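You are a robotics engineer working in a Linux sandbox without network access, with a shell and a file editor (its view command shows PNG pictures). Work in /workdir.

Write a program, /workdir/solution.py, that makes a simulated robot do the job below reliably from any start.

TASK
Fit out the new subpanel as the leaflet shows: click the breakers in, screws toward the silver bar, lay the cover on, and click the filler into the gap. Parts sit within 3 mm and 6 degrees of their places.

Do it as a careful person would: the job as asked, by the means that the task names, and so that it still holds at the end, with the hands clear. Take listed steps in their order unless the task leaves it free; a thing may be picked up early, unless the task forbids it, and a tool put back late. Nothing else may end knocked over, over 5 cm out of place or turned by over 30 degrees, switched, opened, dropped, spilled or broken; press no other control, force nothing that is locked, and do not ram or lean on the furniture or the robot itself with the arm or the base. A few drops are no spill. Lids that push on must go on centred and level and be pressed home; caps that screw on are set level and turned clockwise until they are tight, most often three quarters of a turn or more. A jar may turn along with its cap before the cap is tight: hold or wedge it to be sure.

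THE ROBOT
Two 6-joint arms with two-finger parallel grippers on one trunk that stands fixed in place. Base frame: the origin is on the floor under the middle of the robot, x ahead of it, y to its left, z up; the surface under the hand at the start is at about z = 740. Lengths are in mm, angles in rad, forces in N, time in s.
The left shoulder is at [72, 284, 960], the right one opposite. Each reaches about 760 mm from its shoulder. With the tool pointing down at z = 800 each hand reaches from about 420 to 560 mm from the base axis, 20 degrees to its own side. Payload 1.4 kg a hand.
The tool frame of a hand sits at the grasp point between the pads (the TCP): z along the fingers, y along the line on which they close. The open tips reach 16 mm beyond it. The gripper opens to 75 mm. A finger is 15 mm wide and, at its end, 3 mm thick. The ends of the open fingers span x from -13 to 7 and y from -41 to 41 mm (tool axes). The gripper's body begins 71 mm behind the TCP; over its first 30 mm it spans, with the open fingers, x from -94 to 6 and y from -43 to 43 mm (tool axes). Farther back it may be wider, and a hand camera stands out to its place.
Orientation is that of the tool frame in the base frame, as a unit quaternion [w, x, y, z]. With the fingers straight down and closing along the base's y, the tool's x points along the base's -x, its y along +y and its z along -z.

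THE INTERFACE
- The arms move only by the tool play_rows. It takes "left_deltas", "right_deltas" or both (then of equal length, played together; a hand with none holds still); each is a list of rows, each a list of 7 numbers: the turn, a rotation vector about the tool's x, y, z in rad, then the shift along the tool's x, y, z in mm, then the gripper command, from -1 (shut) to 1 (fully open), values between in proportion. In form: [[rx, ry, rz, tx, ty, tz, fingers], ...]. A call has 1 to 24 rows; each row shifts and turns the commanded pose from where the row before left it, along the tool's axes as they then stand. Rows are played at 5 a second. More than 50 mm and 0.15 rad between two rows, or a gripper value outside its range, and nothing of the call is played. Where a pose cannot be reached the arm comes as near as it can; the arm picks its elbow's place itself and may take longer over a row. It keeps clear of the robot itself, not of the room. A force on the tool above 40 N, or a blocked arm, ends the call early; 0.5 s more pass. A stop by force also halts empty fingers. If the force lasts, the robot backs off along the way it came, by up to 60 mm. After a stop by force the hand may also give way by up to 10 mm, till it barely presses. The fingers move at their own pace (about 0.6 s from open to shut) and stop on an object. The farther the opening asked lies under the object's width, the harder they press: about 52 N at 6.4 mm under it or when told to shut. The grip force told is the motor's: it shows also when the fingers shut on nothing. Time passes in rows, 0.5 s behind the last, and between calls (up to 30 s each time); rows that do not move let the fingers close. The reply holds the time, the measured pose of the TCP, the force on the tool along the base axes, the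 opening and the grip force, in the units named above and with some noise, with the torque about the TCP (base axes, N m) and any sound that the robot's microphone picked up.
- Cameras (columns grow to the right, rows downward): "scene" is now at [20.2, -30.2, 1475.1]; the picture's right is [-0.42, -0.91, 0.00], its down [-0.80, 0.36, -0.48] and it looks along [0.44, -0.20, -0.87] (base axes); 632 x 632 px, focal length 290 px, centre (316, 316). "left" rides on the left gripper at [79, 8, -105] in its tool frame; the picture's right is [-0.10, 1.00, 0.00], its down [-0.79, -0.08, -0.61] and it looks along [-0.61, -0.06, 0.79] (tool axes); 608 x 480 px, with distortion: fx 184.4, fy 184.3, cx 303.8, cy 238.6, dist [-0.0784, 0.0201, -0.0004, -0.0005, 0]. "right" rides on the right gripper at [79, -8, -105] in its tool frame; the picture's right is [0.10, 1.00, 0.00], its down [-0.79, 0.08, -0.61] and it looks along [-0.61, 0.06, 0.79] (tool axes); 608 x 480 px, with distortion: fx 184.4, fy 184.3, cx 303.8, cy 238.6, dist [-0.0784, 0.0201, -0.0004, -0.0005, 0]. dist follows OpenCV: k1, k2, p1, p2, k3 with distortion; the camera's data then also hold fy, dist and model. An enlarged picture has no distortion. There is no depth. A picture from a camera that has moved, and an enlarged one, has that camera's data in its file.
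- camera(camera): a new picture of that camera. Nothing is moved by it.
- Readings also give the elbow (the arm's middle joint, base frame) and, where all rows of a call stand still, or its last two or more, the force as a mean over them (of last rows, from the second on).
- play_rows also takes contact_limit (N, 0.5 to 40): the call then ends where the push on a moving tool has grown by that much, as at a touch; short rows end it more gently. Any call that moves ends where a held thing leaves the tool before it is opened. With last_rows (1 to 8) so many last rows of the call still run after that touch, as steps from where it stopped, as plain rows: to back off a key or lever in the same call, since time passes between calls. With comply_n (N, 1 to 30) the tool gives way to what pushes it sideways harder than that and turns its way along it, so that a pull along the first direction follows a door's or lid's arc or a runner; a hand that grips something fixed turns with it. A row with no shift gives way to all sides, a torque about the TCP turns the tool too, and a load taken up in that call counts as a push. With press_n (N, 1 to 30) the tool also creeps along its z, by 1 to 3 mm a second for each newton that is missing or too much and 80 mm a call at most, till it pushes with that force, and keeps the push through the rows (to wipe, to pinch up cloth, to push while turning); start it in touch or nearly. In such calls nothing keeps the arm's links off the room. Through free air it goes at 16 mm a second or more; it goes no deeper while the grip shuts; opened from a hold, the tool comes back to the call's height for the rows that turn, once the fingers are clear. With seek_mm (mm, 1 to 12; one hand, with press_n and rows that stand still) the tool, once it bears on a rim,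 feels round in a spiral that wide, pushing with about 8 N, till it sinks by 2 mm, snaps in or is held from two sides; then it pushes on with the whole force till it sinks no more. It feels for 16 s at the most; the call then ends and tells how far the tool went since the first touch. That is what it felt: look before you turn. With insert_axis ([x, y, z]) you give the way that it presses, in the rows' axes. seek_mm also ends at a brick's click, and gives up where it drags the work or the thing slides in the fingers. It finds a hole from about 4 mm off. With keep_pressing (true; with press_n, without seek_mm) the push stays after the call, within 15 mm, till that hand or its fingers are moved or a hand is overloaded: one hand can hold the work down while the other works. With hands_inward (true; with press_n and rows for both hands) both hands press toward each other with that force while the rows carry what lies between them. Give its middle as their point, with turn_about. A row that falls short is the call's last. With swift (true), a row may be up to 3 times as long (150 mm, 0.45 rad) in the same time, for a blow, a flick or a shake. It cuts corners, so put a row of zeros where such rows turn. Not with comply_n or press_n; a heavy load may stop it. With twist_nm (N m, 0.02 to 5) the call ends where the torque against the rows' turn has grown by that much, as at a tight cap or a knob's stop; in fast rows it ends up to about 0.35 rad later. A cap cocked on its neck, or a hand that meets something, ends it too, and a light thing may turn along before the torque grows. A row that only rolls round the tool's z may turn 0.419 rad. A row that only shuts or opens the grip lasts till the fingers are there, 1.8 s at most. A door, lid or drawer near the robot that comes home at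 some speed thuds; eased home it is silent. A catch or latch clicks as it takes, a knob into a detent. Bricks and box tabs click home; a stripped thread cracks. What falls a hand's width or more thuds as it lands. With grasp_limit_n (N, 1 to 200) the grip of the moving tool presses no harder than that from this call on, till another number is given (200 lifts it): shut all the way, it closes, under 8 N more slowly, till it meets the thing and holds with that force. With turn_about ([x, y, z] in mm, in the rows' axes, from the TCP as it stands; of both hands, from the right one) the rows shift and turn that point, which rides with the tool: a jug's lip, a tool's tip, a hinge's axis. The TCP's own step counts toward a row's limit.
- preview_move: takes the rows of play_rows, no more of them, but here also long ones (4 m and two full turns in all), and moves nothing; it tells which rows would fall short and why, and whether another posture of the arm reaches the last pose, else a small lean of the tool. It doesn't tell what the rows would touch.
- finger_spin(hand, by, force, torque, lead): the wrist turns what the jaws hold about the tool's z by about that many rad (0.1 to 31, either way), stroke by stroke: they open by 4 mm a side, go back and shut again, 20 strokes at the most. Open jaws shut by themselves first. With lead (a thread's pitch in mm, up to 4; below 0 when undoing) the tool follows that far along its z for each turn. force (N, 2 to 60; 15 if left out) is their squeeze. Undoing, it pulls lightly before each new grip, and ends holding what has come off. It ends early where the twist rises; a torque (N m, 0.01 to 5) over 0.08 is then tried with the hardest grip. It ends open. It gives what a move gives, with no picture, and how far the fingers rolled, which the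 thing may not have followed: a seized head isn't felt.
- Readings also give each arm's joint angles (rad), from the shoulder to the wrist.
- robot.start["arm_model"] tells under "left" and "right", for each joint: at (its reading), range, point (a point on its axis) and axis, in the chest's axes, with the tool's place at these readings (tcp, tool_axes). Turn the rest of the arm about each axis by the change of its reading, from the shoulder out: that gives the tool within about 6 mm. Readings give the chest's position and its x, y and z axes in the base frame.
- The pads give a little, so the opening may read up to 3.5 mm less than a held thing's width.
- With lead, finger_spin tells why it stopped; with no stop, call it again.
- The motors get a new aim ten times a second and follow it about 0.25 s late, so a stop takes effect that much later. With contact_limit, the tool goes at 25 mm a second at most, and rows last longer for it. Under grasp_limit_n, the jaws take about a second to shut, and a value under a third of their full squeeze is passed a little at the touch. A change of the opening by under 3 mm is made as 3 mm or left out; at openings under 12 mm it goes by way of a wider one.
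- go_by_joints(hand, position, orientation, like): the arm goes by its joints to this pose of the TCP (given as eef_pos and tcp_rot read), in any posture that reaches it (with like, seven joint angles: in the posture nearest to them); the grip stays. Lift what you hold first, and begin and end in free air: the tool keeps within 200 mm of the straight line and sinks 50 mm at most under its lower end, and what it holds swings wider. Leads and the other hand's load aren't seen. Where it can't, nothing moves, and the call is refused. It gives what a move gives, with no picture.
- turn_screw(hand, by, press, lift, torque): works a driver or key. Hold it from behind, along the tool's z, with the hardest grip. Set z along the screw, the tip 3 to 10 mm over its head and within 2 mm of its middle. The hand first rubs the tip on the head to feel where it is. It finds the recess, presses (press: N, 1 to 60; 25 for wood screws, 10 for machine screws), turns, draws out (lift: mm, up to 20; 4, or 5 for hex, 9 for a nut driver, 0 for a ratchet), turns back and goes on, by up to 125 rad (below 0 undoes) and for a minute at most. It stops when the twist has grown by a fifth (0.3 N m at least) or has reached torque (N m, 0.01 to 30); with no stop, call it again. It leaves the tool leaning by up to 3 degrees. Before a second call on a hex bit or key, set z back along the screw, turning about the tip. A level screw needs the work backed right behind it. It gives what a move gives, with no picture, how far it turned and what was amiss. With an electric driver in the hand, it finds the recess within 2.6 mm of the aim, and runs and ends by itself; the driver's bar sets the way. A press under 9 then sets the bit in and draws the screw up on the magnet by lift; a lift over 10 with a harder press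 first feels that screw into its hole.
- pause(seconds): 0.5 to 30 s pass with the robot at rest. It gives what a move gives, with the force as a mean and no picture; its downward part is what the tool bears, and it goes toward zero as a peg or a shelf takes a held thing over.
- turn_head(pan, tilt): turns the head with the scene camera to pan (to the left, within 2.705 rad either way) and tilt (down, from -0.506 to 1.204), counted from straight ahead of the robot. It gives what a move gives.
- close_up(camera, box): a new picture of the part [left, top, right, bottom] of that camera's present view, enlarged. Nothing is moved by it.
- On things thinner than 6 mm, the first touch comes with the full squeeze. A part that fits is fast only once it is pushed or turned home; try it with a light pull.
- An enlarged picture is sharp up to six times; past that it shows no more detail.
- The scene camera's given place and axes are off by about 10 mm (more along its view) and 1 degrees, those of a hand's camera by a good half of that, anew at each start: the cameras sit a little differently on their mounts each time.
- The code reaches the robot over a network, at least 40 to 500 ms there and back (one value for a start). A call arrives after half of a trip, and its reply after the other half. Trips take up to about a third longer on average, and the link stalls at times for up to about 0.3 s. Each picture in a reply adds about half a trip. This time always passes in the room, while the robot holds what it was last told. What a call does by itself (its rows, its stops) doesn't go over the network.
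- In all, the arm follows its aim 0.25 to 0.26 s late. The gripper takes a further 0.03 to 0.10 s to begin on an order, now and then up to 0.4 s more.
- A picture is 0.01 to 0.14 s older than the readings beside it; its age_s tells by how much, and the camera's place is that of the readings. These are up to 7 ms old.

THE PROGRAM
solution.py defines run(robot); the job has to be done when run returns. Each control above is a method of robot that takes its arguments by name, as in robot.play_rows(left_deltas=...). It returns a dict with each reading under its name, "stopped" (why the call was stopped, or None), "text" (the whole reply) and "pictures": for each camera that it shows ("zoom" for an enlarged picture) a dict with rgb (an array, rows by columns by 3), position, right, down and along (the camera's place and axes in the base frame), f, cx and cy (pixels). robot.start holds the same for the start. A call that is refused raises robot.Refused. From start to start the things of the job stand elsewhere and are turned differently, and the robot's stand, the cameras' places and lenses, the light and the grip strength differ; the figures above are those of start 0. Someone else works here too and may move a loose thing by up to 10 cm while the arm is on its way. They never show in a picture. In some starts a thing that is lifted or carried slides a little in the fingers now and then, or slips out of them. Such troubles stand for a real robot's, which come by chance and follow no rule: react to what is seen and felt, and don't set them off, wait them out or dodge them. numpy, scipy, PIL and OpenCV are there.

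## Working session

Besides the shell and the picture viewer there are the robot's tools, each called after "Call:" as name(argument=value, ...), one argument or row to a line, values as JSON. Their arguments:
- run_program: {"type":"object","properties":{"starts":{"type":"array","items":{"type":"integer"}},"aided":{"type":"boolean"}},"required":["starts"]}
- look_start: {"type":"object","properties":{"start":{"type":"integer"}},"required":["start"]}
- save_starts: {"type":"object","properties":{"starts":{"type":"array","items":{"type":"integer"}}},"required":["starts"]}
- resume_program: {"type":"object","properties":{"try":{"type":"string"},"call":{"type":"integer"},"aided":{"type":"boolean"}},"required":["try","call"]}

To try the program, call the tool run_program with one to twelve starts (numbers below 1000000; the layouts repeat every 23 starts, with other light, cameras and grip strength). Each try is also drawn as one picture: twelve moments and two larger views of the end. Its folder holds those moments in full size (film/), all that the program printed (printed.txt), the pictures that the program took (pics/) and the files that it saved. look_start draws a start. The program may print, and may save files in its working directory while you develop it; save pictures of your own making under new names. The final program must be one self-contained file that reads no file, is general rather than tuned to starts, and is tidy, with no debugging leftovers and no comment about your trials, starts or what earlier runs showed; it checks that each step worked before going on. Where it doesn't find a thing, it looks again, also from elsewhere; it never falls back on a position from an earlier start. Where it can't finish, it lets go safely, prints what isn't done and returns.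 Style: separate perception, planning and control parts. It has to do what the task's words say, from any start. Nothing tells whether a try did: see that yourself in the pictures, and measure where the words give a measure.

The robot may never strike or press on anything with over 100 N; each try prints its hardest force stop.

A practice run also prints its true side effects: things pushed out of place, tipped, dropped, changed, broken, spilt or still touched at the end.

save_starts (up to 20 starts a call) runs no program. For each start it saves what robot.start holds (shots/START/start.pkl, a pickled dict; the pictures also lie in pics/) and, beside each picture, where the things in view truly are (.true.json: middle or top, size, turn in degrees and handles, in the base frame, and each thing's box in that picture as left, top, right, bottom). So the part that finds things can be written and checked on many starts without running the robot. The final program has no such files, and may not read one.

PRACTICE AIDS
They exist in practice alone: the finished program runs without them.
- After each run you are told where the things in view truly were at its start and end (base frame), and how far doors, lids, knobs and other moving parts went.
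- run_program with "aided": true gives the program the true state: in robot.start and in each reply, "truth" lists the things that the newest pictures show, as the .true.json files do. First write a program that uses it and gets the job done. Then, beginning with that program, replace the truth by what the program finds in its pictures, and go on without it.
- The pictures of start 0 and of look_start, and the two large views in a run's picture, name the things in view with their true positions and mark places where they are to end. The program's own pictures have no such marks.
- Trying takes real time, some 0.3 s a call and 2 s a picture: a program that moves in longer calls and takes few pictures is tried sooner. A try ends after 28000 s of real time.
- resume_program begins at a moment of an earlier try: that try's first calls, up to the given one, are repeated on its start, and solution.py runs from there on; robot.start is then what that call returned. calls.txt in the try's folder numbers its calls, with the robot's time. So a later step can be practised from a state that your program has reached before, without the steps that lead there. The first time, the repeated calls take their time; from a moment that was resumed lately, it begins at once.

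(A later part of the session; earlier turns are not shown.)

View /workdir/runs/077_start41/film.png

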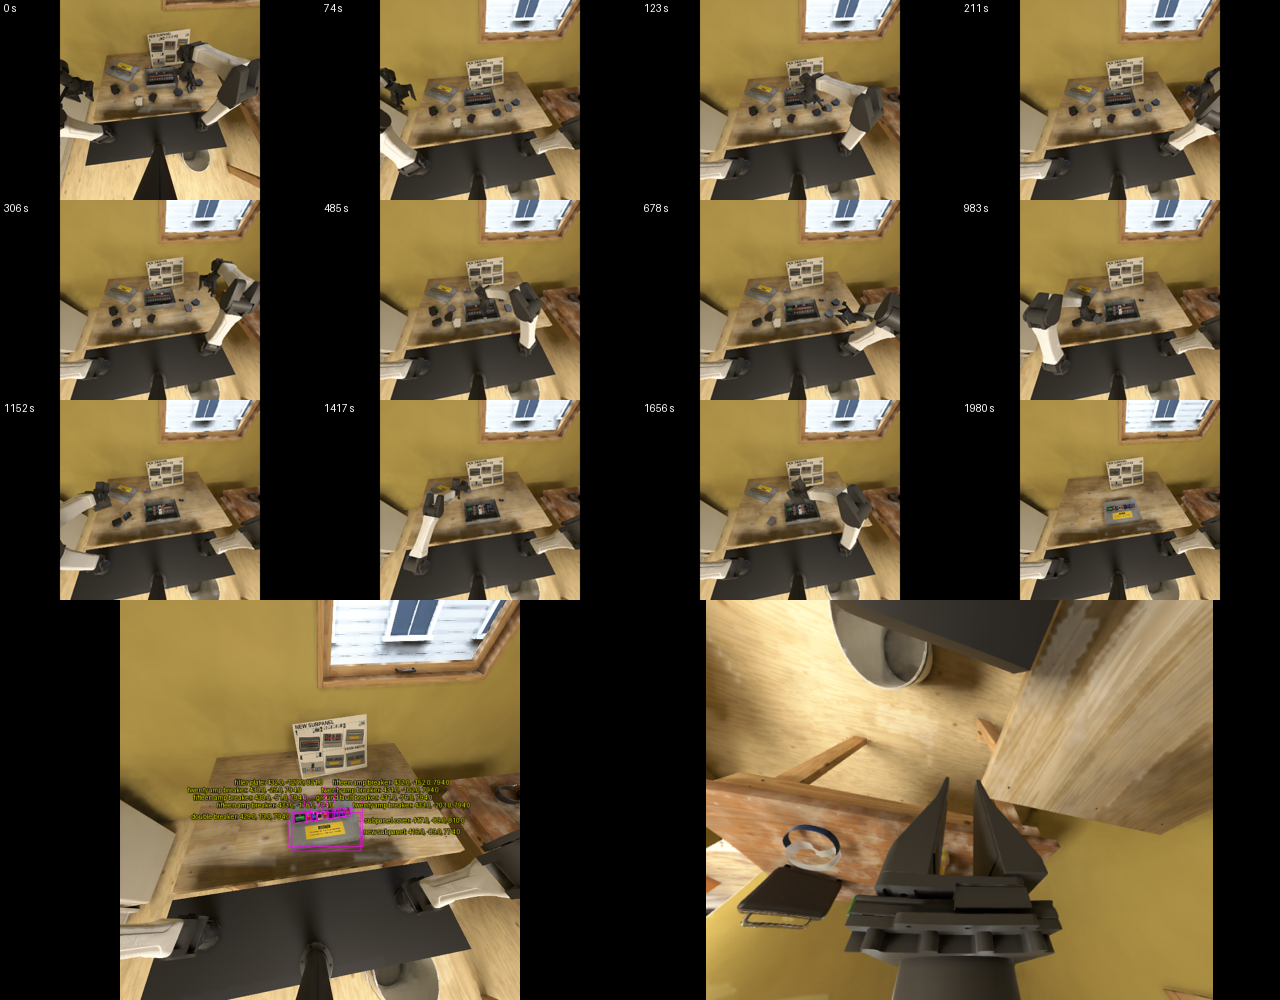

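Call:
run_program(
  starts=[55,56,57,69,70,71,72,73,74,76,77],
  aided=false,
)

```text
start 55: the program ran to its end; ended at 2111 s after 1777 calls; force stops 0; side effects: none; picture: runs/078_start55/film.png
truly, at the start (base frame, mm): new subpanel middle [595.0, -61.0, 774.0], turned -84.0 degrees; subpanel cover middle [778.0, 352.0, 750.0], turned -7.0 degrees; double breaker middle [430.0, 240.0, 765.0], turned -128.0 degrees; twenty amp breaker middle [346.0, 418.0, 752.0], turned -142.0 degrees; fifteen amp breaker middle [408.0, 20.0, 752.0], turned -87.0 degrees; ground fault breaker middle [672.0, 162.0, 752.0], turned -51.0 degrees; twenty amp breaker middle [488.0, 391.0, 752.0], turned -15.0 degrees; fifteen amp breaker middle [538.0, -533.0, 752.0], turned -131.0 degrees; fifteen amp breaker middle [476.0, -290.0, 752.0], turned -148.0 degrees; twenty amp breaker middle [644.0, -318.0, 752.0], turned 11.0 degrees; filler plate middle [346.0, -350.0, 750.0], turned 127.0 degrees
truly, at the end (base frame, mm): new subpanel middle [506.0, -76.0, 774.0], turned -84.0 degrees; subpanel cover middle [506.0, -77.0, 810.0], turned -84.0 degrees; double breaker middle [510.0, 26.0, 794.0], turned -84.0 degrees; twenty amp breaker middle [514.0, -12.0, 794.0], turned -85.0 degrees; fifteen amp breaker middle [517.0, -37.0, 794.0], turned -84.0 degrees; ground fault breaker middle [519.0, -62.0, 794.0], turned -85.0 degrees; twenty amp breaker middle [522.0, -87.0, 794.0], turned -85.0 degrees; fifteen amp breaker middle [527.0, -138.0, 794.0], turned -84.0 degrees; fifteen amp breaker middle [530.0, -163.0, 794.0], turned -85.0 degrees; twenty amp breaker middle [533.0, -188.0, 794.0], turned -84.0 degrees; filler plate middle [525.0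, -114.0, 821.0], turned -85.0 degrees
Setback: the double does not go into its seat
Setback: the right arm was held up
Setback: the right arm was held up
Setback: the right arm was held up
Setback: the right arm was held up
Setback: the right arm was held up
Setback: the right arm was held up
Setback: the filler is not where it was
The subpanel is fitted out.

start 56: the program ran to its end; ended at 1404 s after 1127 calls; force stops 0; side effects: none; picture: runs/078_start56/film.png
truly, at the start (base frame, mm): new subpanel middle [422.0, -249.0, 774.0], turned -7.0 degrees; subpanel cover middle [725.0, 192.0, 750.0], turned 83.0 degrees; double breaker middle [463.0, 292.0, 765.0], turned -141.0 degrees; twenty amp breaker middle [287.0, 135.0, 752.0], turned 68.0 degrees; fifteen amp breaker middle [566.0, -585.0, 752.0], turned 175.0 degrees; ground fault breaker middle [507.0, 29.0, 752.0], turned 157.0 degrees; twenty amp breaker middle [289.0, -64.0, 752.0], turned -92.0 degrees; fifteen amp breaker middle [319.0, -440.0, 752.0], turned 132.0 degrees; fifteen amp breaker middle [427.0, -651.0, 752.0], turned -33.0 degrees; twenty amp breaker middle [456.0, -462.0, 752.0], turned -132.0 degrees; filler plate middle [562.0, -414.0, 750.0], turned 39.0 degrees
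truly, at the end (base frame, mm): new subpanel middle [422.0, -249.0, 774.0], turned -7.0 degrees; subpanel cover middle [421.0, -249.0, 810.0], turned -7.0 degrees; double breaker middle [323.0, -222.0, 794.0], turned -7.0 degrees; twenty amp breaker middle [537.0, -248.0, 794.0], turned -7.0 degrees; fifteen amp breaker middle [512.0, -245.0, 794.0], turned -7.0 degrees; ground fault breaker middle [411.0, -233.0, 794.0], turned -7.0 degrees; twenty amp breaker middle [361.0, -227.0, 794.0], turned -7.0 degrees; fifteen amp breaker middle [487.0, -242.0, 794.0], turned -7.0 degrees; fifteen amp breaker middle [386.0, -230.0, 794.0], turned -7.0 degrees; twenty amp breaker middle [436.0, -236.0, 794.0], turned -7.0 degrees; filler plate middle [461.0, -239.0, 821.0], turned 173.0 degrees
The subpanel is fitted out.

start 57: the program ran to its end; ended at 1449 s after 1135 calls; force stops 0; side effects: none; picture: runs/078_start57/film.png
truly, at the start (base frame, mm): new subpanel middle [492.0, -245.0, 774.0], turned 170.0 degrees; subpanel cover middle [743.0, 167.0, 750.0], turned 23.0 degrees; double breaker middle [407.0, 291.0, 765.0], turned 123.0 degrees; twenty amp breaker middle [427.0, -65.0, 752.0], turned -137.0 degrees; fifteen amp breaker middle [668.0, -593.0, 752.0], turned 111.0 degrees; ground fault breaker middle [412.0, 56.0, 752.0], turned -80.0 degrees; twenty amp breaker middle [292.0, 46.0, 752.0], turned -135.0 degrees; fifteen amp breaker middle [348.0, -469.0, 752.0], turned 131.0 degrees; fifteen amp breaker middle [457.0, -522.0, 752.0], turned 111.0 degrees; twenty amp breaker middle [581.0, -451.0, 752.0], turned -9.0 degrees; filler plate middle [554.0, -683.0, 750.0], turned -59.0 degrees
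truly, at the end (base frame, mm): new subpanel middle [492.0, -245.0, 774.0], turned 170.0 degrees; subpanel cover middle [492.0, -244.0, 810.0], turned 170.0 degrees; double breaker middle [590.0, -277.0, 794.0], turned 170.0 degrees; twenty amp breaker middle [377.0, -240.0, 794.0], turned 170.0 degrees; fifteen amp breaker middle [402.0, -245.0, 794.0], turned 170.0 degrees; ground fault breaker middle [502.0, -262.0, 794.0], turned 170.0 degrees; twenty amp breaker middle [477.0, -258.0, 794.0], turned 170.0 degrees; fifteen amp breaker middle [427.0, -249.0, 794.0], turned 170.0 degrees; fifteen amp breaker middle [527.0, -266.0, 794.0], turned 170.0 degrees; twenty amp breaker middle [552.0, -271.0, 794.0], turned 170.0 degrees; filler plate middle [452.0, -252.0, 821.0], turned -9.0 degrees
Setback: the double is not where it was
Setback: the double slipped out of the fingers
The subpanel is fitted out.

start 69: the program ran to its end; ended at 1935 s after 1182 calls; force stops 0; side effects: none; picture: runs/078_start69/film.png
truly, at the start (base frame, mm): new subpanel middle [429.0, -278.0, 774.0], turned -6.0 degrees; subpanel cover middle [726.0, 78.0, 750.0], turned -5.0 degrees; double breaker middle [486.0, 134.0, 765.0], turned -97.0 degrees; twenty amp breaker middle [328.0, 104.0, 752.0], turned -103.0 degrees; fifteen amp breaker middle [582.0, -536.0, 752.0], turned 64.0 degrees; ground fault breaker middle [473.0, -8.0, 752.0], turned -87.0 degrees; twenty amp breaker middle [332.0, -65.0, 752.0], turned -158.0 degrees; fifteen amp breaker middle [617.0, -704.0, 752.0], turned -145.0 degrees; fifteen amp breaker middle [427.0, -566.0, 752.0], turned 78.0 degrees; twenty amp breaker middle [281.0, -635.0, 752.0], turned -108.0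 degrees; filler plate middle [483.0, -796.0, 750.0], turned -177.0 degrees
truly, at the end (base frame, mm): new subpanel middle [429.0, -278.0, 774.0], turned -6.0 degrees; subpanel cover middle [429.0, -279.0, 810.0], turned -6.0 degrees; double breaker middle [329.0, -251.0, 794.0], turned -7.0 degrees; twenty amp breaker middle [544.0, -275.0, 794.0], turned -6.0 degrees; fifteen amp breaker middle [493.0, -270.0, 794.0], turned -6.0 degrees; ground fault breaker middle [418.0, -261.0, 794.0], turned -6.0 degrees; twenty amp breaker middle [367.0, -256.0, 794.0], turned -7.0 degrees; fifteen amp breaker middle [392.0, -258.0, 794.0], turned -6.0 degrees; fifteen amp breaker middle [519.0, -272.0, 794.0], turned -7.0 degrees; twenty amp breaker middle [443.0, -264.0, 794.0], turned -6.0 degrees; filler plate middle [468.0, -268.0, 821.0], turned -7.0 degrees
Setback: the fifteen slipped out of the fingers
Setback: the ground fault slipped out of the fingers
The subpanel is fitted out.

start 70: the program ran to its end; ended at 2667 s after 1476 calls; force stops 0; side effects: none; picture: runs/078_start70/film.png
truly, at the start (base frame, mm): new subpanel middle [586.0, -29.0, 774.0], turned 82.0 degrees; subpanel cover middle [743.0, 353.0, 750.0], turned -62.0 degrees; double breaker middle [358.0, 256.0, 765.0], turned -146.0 degrees; twenty amp breaker middle [486.0, 331.0, 752.0], turned 6.0 degrees; fifteen amp breaker middle [595.0, -497.0, 752.0], turned -126.0 degrees; ground fault breaker middle [414.0, 144.0, 752.0], turned -69.0 degrees; twenty amp breaker middle [378.0, 43.0, 752.0], turned 12.0 degrees; fifteen amp breaker middle [382.0, -92.0, 752.0], turned -11.0 degrees; fifteen amp breaker middle [456.0, -258.0, 752.0], turned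 47.0 degrees; twenty amp breaker middle [405.0, -441.0, 752.0], turned 7.0 degrees; filler plate middle [557.0, -359.0, 750.0], turned 75.0 degrees
truly, at the end (base frame, mm): new subpanel middle [551.0, -38.0, 774.0], turned 86.0 degrees; subpanel cover middle [743.0, 353.0, 750.0], turned -62.0 degrees; double breaker middle [358.0, 256.0, 765.0], turned -146.0 degrees; twenty amp breaker middle [543.0, 77.0, 794.0], turned 86.0 degrees; fifteen amp breaker middle [542.0, 52.0, 794.0], turned 86.0 degrees; ground fault breaker middle [535.0, -50.0, 794.0], turned 86.0 degrees; twenty amp breaker middle [502.0, -141.0, 779.0], turned 18.0 degrees; fifteen amp breaker middle [540.0, 26.0, 794.0], turned 86.0 degrees; fifteen amp breaker middle [533.0, -75.0, 794.0], turned 86.0 degrees; twenty amp breaker middle [537.0, -24.0, 794.0], turned 86.0 degrees; filler plate middle [557.0, -359.0, 750.0], turned 75.0 degrees
Setback: the panel is not where it was
Setback: the twenty slipped out of the fingers
Setback: the fifteen slipped out of the fingers
Setback: the twenty slipped out of the fingers
Setback: cannot get a good hold of the twenty
Setback: cannot get a good hold of the twenty
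Setback: cannot get a good hold of the twenty
Setback: cannot get a good hold of the twenty
Setback: cannot get a good hold of the twenty
Setback: cannot get a good hold of the twenty
Setback: cannot get a good hold of the twenty
Setback: cannot get a good hold of the twenty
Setback: cannot get a good hold of the twenty
Setback: cannot get a good hold of the twenty
Setback: cannot get a good hold of the twenty
Setback: cannot get a good hold of the twenty
Setback: cannot get a good hold of the twenty
Setback: cannot get a good hold of the twenty
Setback: cannot get a good hold of the twenty
Setback: cannot get a good hold of the twenty
Setback: cannot get a good hold of the twenty
Setback: cannot get a good hold of the twenty
Setback: cannot get a good hold of the twenty
Setback: cannot get a good hold of the twenty
Setback: cannot get a good hold of the twenty
Setback: cannot get a good hold of the twenty
Setback: cannot get a good hold of the twenty
Setback: cannot get a good hold of the twenty
Setback: cannot get a good hold of the twenty
Setback: cannot get a good hold of the twenty
Setback: cannot get a good hold of the twenty
Not done, still to go in: the double breaker in slot 1, the twenty breaker in slot 3, the cover, the filler.

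start 71: the program ran to its end; ended at 1391 s after 1068 calls; force stops 0; side effects: none; picture: runs/078_start71/film.png
truly, at the start (base frame, mm): new subpanel middle [395.0, -198.0, 774.0], turned -173.0 degrees; subpanel cover middle [684.0, 155.0, 750.0], turned 110.0 degrees; double breaker middle [447.0, 268.0, 765.0], turned -82.0 degrees; twenty amp breaker middle [284.0, 142.0, 752.0], turned -113.0 degrees; fifteen amp breaker middle [304.0, -455.0, 752.0], turned 151.0 degrees; ground fault breaker middle [339.0, -3.0, 752.0], turned 79.0 degrees; twenty amp breaker middle [423.0, 143.0, 752.0], turned -67.0 degrees; fifteen amp breaker middle [587.0, -576.0, 752.0], turned 104.0 degrees; fifteen amp breaker middle [550.0, -378.0, 752.0], turned -137.0 degrees; twenty amp breaker middle [449.0, -430.0, 752.0], turned 177.0 degrees; filler plate middle [410.0, -597.0, 750.0], turned -142.0 degrees
truly, at the end (base frame, mm): new subpanel middle [395.0, -198.0, 774.0], turned -173.0 degrees; subpanel cover middle [394.0, -198.0, 810.0], turned -173.0 degrees; double breaker middle [498.0, -201.0, 794.0], turned -173.0 degrees; twenty amp breaker middle [460.0, -206.0, 794.0], turned -173.0 degrees; fifteen amp breaker middle [334.0, -221.0, 794.0], turned -173.0 degrees; ground fault breaker middle [410.0, -212.0, 794.0], turned -173.0 degrees; twenty amp breaker middle [384.0, -215.0, 794.0], turned -173.0 degrees; fifteen amp breaker middle [435.0, -209.0, 794.0], turned -173.0 degrees; fifteen amp breaker middle [309.0, -224.0, 794.0], turned -173.0 degrees; twenty amp breaker middle [284.0, -227.0, 794.0], turned -173.0 degrees; filler plate middle [358.0, -217.0, 821.0], turned -174.0 degrees
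The subpanel is fitted out.

start 72: the program ran to its end; ended at 1756 s after 1169 calls; force stops 0; side effects: none; picture: runs/078_start72/film.png
truly, at the start (base frame, mm): new subpanel middle [591.0, -60.0, 774.0], turned -94.0 degrees; subpanel cover middle [789.0, 340.0, 750.0], turned 135.0 degrees; double breaker middle [403.0, 407.0, 765.0], turned -145.0 degrees; twenty amp breaker middle [534.0, 179.0, 752.0], turned -164.0 degrees; fifteen amp breaker middle [479.0, -284.0, 752.0], turned -146.0 degrees; ground fault breaker middle [316.0, 184.0, 752.0], turned 0.0 degrees; twenty amp breaker middle [470.0, 300.0, 752.0], turned -44.0 degrees; fifteen amp breaker middle [389.0, -416.0, 752.0], turned 133.0 degrees; fifteen amp breaker middle [535.0, -531.0, 752.0], turned 35.0 degrees; twenty amp breaker middle [611.0, -347.0, 752.0], turned 118.0 degrees; filler plate middle [433.0, -569.0, 750.0], turned -52.0 degrees
truly, at the end (base frame, mm): new subpanel middle [485.0, -49.0, 774.0], turned -95.0 degrees; subpanel cover middle [484.0, -50.0, 810.0], turned -95.0 degrees; double breaker middle [508.0, 51.0, 794.0], turned -95.0 degrees; twenty amp breaker middle [498.0, -63.0, 794.0], turned -95.0 degrees; fifteen amp breaker middle [494.0, -113.0, 794.0], turned -95.0 degrees; ground fault breaker middle [501.0, -37.0, 794.0], turned -95.0 degrees; twenty amp breaker middle [490.0, -164.0, 794.0], turned -95.0 degrees; fifteen amp breaker middle [503.0, -12.0, 794.0], turned -95.0 degrees; fifteen amp breaker middle [492.0, -139.0, 794.0], turned -95.0 degrees; twenty amp breaker middle [505.0, 13.0, 794.0], turned -95.0 degrees; filler plate middle [496.0, -89.0, 821.0], turned -95.0 degrees
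Setback: the fifteen is not where it was
The subpanel is fitted out.

start 73: the program ran to its end; ended at 1735 s after 1195 calls; force stops 0; side effects: none; picture: runs/078_start73/film.png
truly, at the start (base frame, mm): new subpanel middle [553.0, -74.0, 774.0], turned -93.0 degrees; subpanel cover middle [735.0, 283.0, 750.0], turned -174.0 degrees; double breaker middle [397.0, 377.0, 765.0], turned -70.0 degrees; twenty amp breaker middle [334.0, 98.0, 752.0], turned 165.0 degrees; fifteen amp breaker middle [342.0, -543.0, 752.0], turned -13.0 degrees; ground fault breaker middle [426.0, 248.0, 778.0], turned -103.0 degrees; twenty amp breaker middle [348.0, -6.0, 752.0], turned 159.0 degrees; fifteen amp breaker middle [587.0, -591.0, 752.0], turned -82.0 degrees; fifteen amp breaker middle [382.0, -368.0, 752.0], turned 34.0 degrees; twenty amp breaker middle [292.0, -137.0, 752.0], turned -115.0 degrees; filler plate middle [626.0, -475.0, 750.0], turned 73.0 degrees
truly, at the end (base frame, mm): new subpanel middle [542.0, -75.0, 774.0], turned -93.0 degrees; subpanel cover middle [541.0, -74.0, 810.0], turned -93.0 degrees; double breaker middle [561.0, 26.0, 794.0], turned -93.0 degrees; twenty amp breaker middle [556.0, -88.0, 794.0], turned -92.0 degrees; fifteen amp breaker middle [554.0, -139.0, 794.0], turned -93.0 degrees; ground fault breaker middle [557.0, -63.0, 794.0], turned -93.0 degrees; twenty amp breaker middle [560.0, -12.0, 794.0], turned -93.0 degrees; fifteen amp breaker middle [552.0, -164.0, 794.0], turned -92.0 degrees; fifteen amp breaker middle [558.0, -38.0, 794.0], turned -93.0 degrees; twenty amp breaker middle [551.0, -190.0, 794.0], turned -93.0 degrees; filler plate middle [554.0, -113.0, 821.0],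 turned 87.0 degrees
Setback: the fifteen slipped out of the fingers
Setback: the twenty slipped out of the fingers
The subpanel is fitted out.

start 74: the program ran to its end; ended at 1633 s after 1343 calls; force stops 3, the hardest at 154 N; side effects: none; picture: runs/078_start74/film.png
truly, at the start (base frame, mm): new subpanel middle [455.0, -227.0, 774.0], turned -10.0 degrees; subpanel cover middle [776.0, 146.0, 750.0], turned -95.0 degrees; double breaker middle [496.0, 255.0, 765.0], turned 34.0 degrees; twenty amp breaker middle [514.0, -3.0, 752.0], turned -106.0 degrees; fifteen amp breaker middle [540.0, -665.0, 752.0], turned -44.0 degrees; ground fault breaker middle [521.0, 178.0, 752.0], turned -147.0 degrees; twenty amp breaker middle [379.0, 60.0, 752.0], turned 11.0 degrees; fifteen amp breaker middle [493.0, -554.0, 752.0], turned 151.0 degrees; fifteen amp breaker middle [394.0, -695.0, 752.0], turned -113.0 degrees; twenty amp breaker middle [488.0, -446.0, 752.0], turned 110.0 degrees; filler plate middle [723.0, -606.0, 750.0], turned -125.0 degrees
truly, at the end (base frame, mm): new subpanel middle [455.0, -227.0, 774.0], turned -10.0 degrees; subpanel cover middle [455.0, -226.0, 810.0], turned -10.0 degrees; double breaker middle [358.0, -195.0, 794.0], turned -10.0 degrees; twenty amp breaker middle [395.0, -202.0, 794.0], turned -10.0 degrees; fifteen amp breaker middle [420.0, -206.0, 794.0], turned -10.0 degrees; ground fault breaker middle [445.0, -210.0, 794.0], turned -10.0 degrees; twenty amp breaker middle [570.0, -232.0, 794.0], turned -10.0 degrees; fifteen amp breaker middle [545.0, -228.0, 794.0], turned -10.0 degrees; fifteen amp breaker middle [520.0, -224.0, 794.0], turned -10.0 degrees; twenty amp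 breaker middle [470.0, -215.0, 794.0], turned -10.0 degrees; filler plate middle [496.0, -218.0, 821.0], turned 170.0 degrees
Setback: the left arm was held up
Setback: the left arm was held up
Setback: the left arm was held up
The subpanel is fitted out.

start 76: the program ran to its end; ended at 1495 s after 1265 calls; force stops 0; side effects: none; picture: runs/078_start76/film.png
truly, at the start (base frame, mm): new subpanel middle [543.0, -116.0, 774.0], turned 86.0 degrees; subpanel cover middle [681.0, 338.0, 750.0], turned 84.0 degrees; double breaker middle [466.0, 394.0, 765.0], turned -154.0 degrees; twenty amp breaker middle [341.0, 253.0, 752.0], turned 168.0 degrees; fifteen amp breaker middle [681.0, -438.0, 752.0], turned 18.0 degrees; ground fault breaker middle [471.0, 147.0, 752.0], turned 8.0 degrees; twenty amp breaker middle [341.0, -12.0, 752.0], turned 64.0 degrees; fifteen amp breaker middle [373.0, -556.0, 752.0], turned 24.0 degrees; fifteen amp breaker middle [439.0, -421.0, 752.0], turned 29.0 degrees; twenty amp breaker middle [303.0, -316.0, 752.0], turned 93.0 degrees; filler plate middle [543.0, -316.0, 750.0], turned 89.0 degrees
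truly, at the end (base frame, mm): new subpanel middle [542.0, -117.0, 774.0], turned 86.0 degrees; subpanel cover middle [542.0, -117.0, 811.0], turned 86.0 degrees; double breaker middle [520.0, -217.0, 794.0], turned 85.0 degrees; twenty amp breaker middle [536.0, -2.0, 794.0], turned 85.0 degrees; fifteen amp breaker middle [525.0, -154.0, 794.0], turned 85.0 degrees; ground fault breaker middle [527.0, -129.0, 794.0], turned 86.0 degrees; twenty amp breaker middle [523.0, -179.0, 794.0], turned 86.0 degrees; fifteen amp breaker middle [532.0, -53.0, 794.0], turned 86.0 degrees; fifteen amp breaker middle [533.0, -28.0, 795.0], turned 86.0 degrees; twenty amp breaker middle [528.0, -103.0, 794.0], turned 85.0 degrees; filler plate middle [529.0, -78.0, 821.0], turned -94.0 degrees
The subpanel is fitted out.

start 77: the program ran to its end; ended at 1459 s after 1170 calls; force stops 0; side effects: none; picture: runs/078_start77/film.png
truly, at the start (base frame, mm): new subpanel middle [370.0, -201.0, 774.0], turned 5.0 degrees; subpanel cover middle [737.0, 116.0, 750.0], turned 117.0 degrees; double breaker middle [504.0, 211.0, 765.0], turned 52.0 degrees; twenty amp breaker middle [461.0, -16.0, 752.0], turned -45.0 degrees; fifteen amp breaker middle [482.0, -383.0, 752.0], turned 178.0 degrees; ground fault breaker middle [470.0, 60.0, 752.0], turned -21.0 degrees; twenty amp breaker middle [602.0, -258.0, 752.0], turned -110.0 degrees; fifteen amp breaker middle [449.0, -513.0, 752.0], turned -41.0 degrees; fifteen amp breaker middle [297.0, -602.0, 752.0], turned 172.0 degrees; twenty amp breaker middle [367.0, -375.0, 752.0], turned 125.0 degrees; filler plate middle [553.0, -729.0, 750.0], turned -21.0 degrees
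truly, at the end (base frame, mm): new subpanel middle [372.0, -121.0, 774.0], turned 5.0 degrees; subpanel cover middle [372.0, -121.0, 810.0], turned 5.0 degrees; double breaker middle [270.0, -114.0, 794.0], turned 5.0 degrees; twenty amp breaker middle [485.0, -97.0, 794.0], turned 5.0 degrees; fifteen amp breaker middle [460.0, -99.0, 794.0], turned 5.0 degrees; ground fault breaker middle [358.0, -107.0, 794.0], turned 5.0 degrees; twenty amp breaker middle [384.0, -105.0, 794.0], turned 5.0 degrees; fifteen amp breaker middle [333.0, -109.0, 794.0], turned 5.0 degrees; fifteen amp breaker middle [434.0, -101.0, 794.0], turned 5.0 degrees; twenty amp breaker middle [308.0, -111.0, 794.0], turned 4.0 degrees; filler plate middle [409.0, -103.0, 821.0], turned -175.0 degrees
Setback: the twenty is not where it was
The subpanel is fitted out.
```

```bash
cd /workdir && cat runs/078_start74/printed.txt; grep -v "s play_rows$\|s close_up$\|s turn_head$" runs/078_start74/calls.txt | head -20; sed -n 1,5p runs/078_start74/calls.txt; ls runs/078_start74/film; ls runs/078_start74/pics | wc -l; cat src/g_robot.py
```

```text
Setback: the left arm was held up
Setback: the left arm was held up
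Setback: the left arm was held up
The subpanel is fitted out.
13 9.8 s camera
14 18.5 s camera
16 18.9 s camera
1 3.2 s play_rows
2 4.2 s play_rows
3 7.2 s play_rows
4 8.4 s turn_head
5 8.5 s close_up
00_0s.png
01_58s.png
02_105s.png
03_163s.png
04_261s.png
05_399s.png
06_552s.png
07_723s.png
08_891s.png
09_1106s.png
10_1362s.png
11_1633s.png
572
# ======================================================================================
# Control: the link to the robot and its arms
# ======================================================================================

class Setback(Exception):
    """A step went otherwise than planned, so the table has to be looked over again."""


class Link:
    """Makes the calls, keeps the newest readings and counts the catches heard to take and to let go."""

    def __init__(self, robot):
        self.robot, self.last, self.clicks = robot, dict(robot.start), 0

    def call(self, name, **arguments):
        try:
            reply = getattr(self.robot, name)(**arguments)
        except self.robot.Refused as refusal:
            raise Setback(f"{name} was refused: {refusal}") from None
        self.last.update(reply)
        heard = " ".join(line for line in reply["text"].splitlines() if line.startswith("heard"))
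        self.clicks += heard.count("snap") - heard.count("pop")
        return reply

    def picture(self, camera, box=None):
        if box is None:
            return View(self.call("camera", camera=camera)["pictures"][camera])
        return View(self.call("close_up", camera=camera, box=[float(b) for b in box])["pictures"]["zoom"])


class Head:
    """The scene camera, whose true place is learnt along with the rest."""

    def __init__(self, link, belief):
        self.link, self.belief = link, belief
        self.part = belief.add(np.r_[10, 10, 14, np.radians([1, 1, 1])])

    def tiles(self):
        self.link.call("turn_head", pan=-0.15, tilt=0.95)
        return [self.link.picture("scene", [left, top, left + 170, top + 170])
                for top in (178, 332) for left in (0, 154, 308, 462)]

    def overview(self):
        view = self.link.picture("scene")
        self.aim(view)
        return view

    def close_up(self, points):
        whole = self.overview()
        view = self.link.picture("scene", zoom_box(whole, apply(inv(whole.T), points), 1 / 6))
        self.aim(view)
        return view

    def aim(self, view):
        self.position = view.told[:3, 3]
        view.T = nudged(view.told, self.belief.mean[self.part], self.position)

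    def errors(self, pivot):
        return transport(pivot - self.position)

    def screens(self, view, but):
        return NO_SOLIDS


class Arm:
    """One arm. Poses are true ones; the errors of its readings are learnt from its camera."""

    OFFSETS = np.radians([0.5, 0.5, 0.8, 2.2, 2.0, 2.0])
    SAG = np.radians([0, 0.5, 1.0, 4.0, 4.0, 0]) / 1000
    BASE = np.array([10.0, 8.0, 4.0])
    LOCAL = np.r_[2.5, 2.5, 2.5, np.radians([0.7, 0.7, 0.7])]
    SOFTNESS = np.array([3.5, 3.3, 2.2, 30, 28, 80]) * 1e-6

    def __init__(self, link, belief, side):
        self.link, self.belief, self.side = link, belief, side
        self.kin = Kinematics(link.last["arm_model"][side], np.array(link.last["chest position"]))
        self.lens = View(link.last["pictures"][side])
        self.mount_told = self.mount = inv(self.reading()) @ self.lens.told
        self.part = belief.add(np.r_[self.OFFSETS, self.SAG, self.BASE, self.LOCAL],
                               np.r_[np.zeros(6), self.SAG, np.zeros(9)])
        self.last_seen = self.joints()
        self.opening, self.load, self.grasp, self.hold = OPEN, None, None, None

    def read(self, key):
        return self.link.last[f"{self.side}_{key}"]

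    def reading(self):
        w, x, y, z = self.read("tcp_rot")
        return pose(Rotation.from_quat([x, y, z, w]).as_matrix(), self.read("eef_pos"))

    def joints(self):
        return np.array(self.read("joint angles"))[Kinematics.JOINTS]

    def error_matrix(self, q, T):
        """The tool's twist for each unknown: joint offsets, sag, the arm's place and a local rest."""
        J = self.kin.jacobian(q)
        lever = -(transport(T[:3, :3] @ [-38, 0, -120]) @ J)[2]
        return np.hstack([J, J * lever, np.eye(6, 3), np.eye(6) * self.memory(q)])

    def memory(self, q):
        return np.exp(-np.linalg.norm(q - self.last_seen))

    def errors(self, pivot):
        T = self.reading()
        return transport(pivot - T[:3, 3]) @ self.error_matrix(self.joints(), T)

    def corrected(self, T, q):
        return nudged(T, self.error_matrix(q, T) @ self.belief.mean[self.part], T[:3, 3])

    def pose(self):
        return self.corrected(self.reading(), self.joints())

    def order_for(self, T):
        """The reading at which the tool is truly at T."""
        order = T
        for _ in range(3):
            order = T @ inv(self.corrected(order, self.kin.inverse(order[None])[0][0])) @ order
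        return order

    def base_shift(self):
        return self.belief.mean[self.part[12:15]]

    def solve(self, poses):
        """True joint angles, spare reach, spare turn and skeleton for a stack of poses."""
        q, reach, skeleton = self.kin.inverse(shifted(poses, -self.base_shift()))
        turn = np.minimum(self.kin.spare_turn(q), self.kin.spare_turn(q - self.belief.mean[self.part[:6]]))
        return q, reach, turn, skeleton + self.base_shift()

    def place(self, q):
        return shifted(self.kin.forward(q), self.base_shift())

    def snapshot(self, box=None):
        view = self.link.picture(self.side, box)
        q = self.joints()
        self.belief.fade(self.part[15:], self.memory(q), self.LOCAL)
        self.last_seen = q
        view.tool_told = view.told @ inv(self.mount_told)
        self.aim(view)
        return view

    def aim(self, view):
        """Put the newest picture's camera where it is now believed to be."""
        view.tool = self.corrected(view.tool_told, self.last_seen)
        view.T = view.tool @ self.mount

    def screens(self, view, but):
        """The solids of the hand and its load."""
        solids = moved_solids(hand_solids(self.read("finger_gap")), view.tool)
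        if self.load is None or self.load is but:
            return solids
        return np.concatenate([solids, moved_solids(self.load.shape.solids, view.tool @ self.hold, 1.0)])

    def grip_value(self):
        return float(np.clip(2 * self.opening / OPEN - 1, -1, 1))

    def rows(self, poses, step=40.0, turn=7.0):
        rows, A = [], self.reading()
        for T in poses:
            start, goal = A, self.order_for(T)
            distance, angle = gap(start, goal)
            count = max(1, int(np.ceil(max(distance / step, angle / turn))))
            for k in range(count):
                B = blend(start, goal, (k + 1) / count)
                move, A = inv(A) @ B, B
                rows.append([*rotvec(move[:3, :3]).tolist(), *move[:3, 3].tolist(), self.grip_value()])
        return rows

    def play(self, rows, **options):
        """Play rows. Gives whether they ended early at a touch."""
        while rows:
            stopped = self.link.call("play_rows", **{f"{self.side}_deltas": rows[:24]}, **options)["stopped"] or ""
            rows = rows[24:]
            if self.load and ("left the tool" in stopped or self.read("finger_gap") < self.grasp.narrowest - 0.5):
                lost, self.load, self.opening = self.load, None, self.grasp.opening
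                lost.lose(self.pose()[:3, 3])
                for _ in range(2):
                    self.link.call("play_rows", **{f"{self.side}_deltas": [[0.0] * 6 + [self.grip_value()]] * 3})
                raise Setback(f"the {lost.kind} slipped out of the fingers")
            if "as much as was asked" in stopped:
                return True
            if stopped:
                raise Setback(f"the {self.side} arm was held up")
        return False

    def still(self, count):
        self.play([[0.0] * 6 + [self.grip_value()]] * count)

    def follow(self, poses, step=40.0, turn=7.0, **options):
        return self.play(self.rows(poses, step, turn), **options)

    def shift(self, vector, step=12.0):
        self.follow([shifted(self.pose(), vector)], step)

    def settle(self, T, shift=0.6, turn=0.5, tries=3):
        for _ in range(tries):
            distance, angle = gap(self.pose(), T)
            if distance < shift and angle < turn:
                break
            self.follow([T], 12)

    def feel_down(self, T, near=6.0, beyond=0.0):
        """Go down to a pose, the last part in short steps, till the tool is held up. Gives the height left."""
        height = lambda: self.pose()[2, 3] - T[2, 3]
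        free = np.clip(self.read("force")[2], -2, 1)
        if height() > near + 4:
            self.follow([raised(T, near)], 5, contact_limit=22)
        for _ in range(30):
            if self.read("force")[2] > free + 7.5 or height() < 1 - beyond:
                break
            self.follow([raised(T, max(height() - 3.5, -beyond))])
        return height()

    def bear(self, force):
        """Change the command toward a push straight down through the load, and no other force or torque."""
        T, J = self.pose(), self.kin.jacobian(self.joints())
        lever = np.zeros(3) if self.load is None else T[:3, :3] @ apply(self.hold, self.load.shape.middle)
        wanted = force * np.r_[EZ, np.cross(lever, EZ)]
        felt = np.r_[self.read("force"), 1000 * np.array(self.read("wrist_torque"))]
        self.follow([nudged(T, 0.8 * J @ (self.SOFTNESS * (J.T @ (felt - wanted))), T[:3, 3])], 15, 3)

    def relax(self):
        """Take all push away, so that the tool does not spring when it lets go."""
        self.bear(0)
        for _ in range(4):
            self.bear(-1)
            if abs(self.read("force")[2] + 1) < 2:
                break

    def set_opening(self, opening):
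        self.opening = opening
        self.still(3)
```

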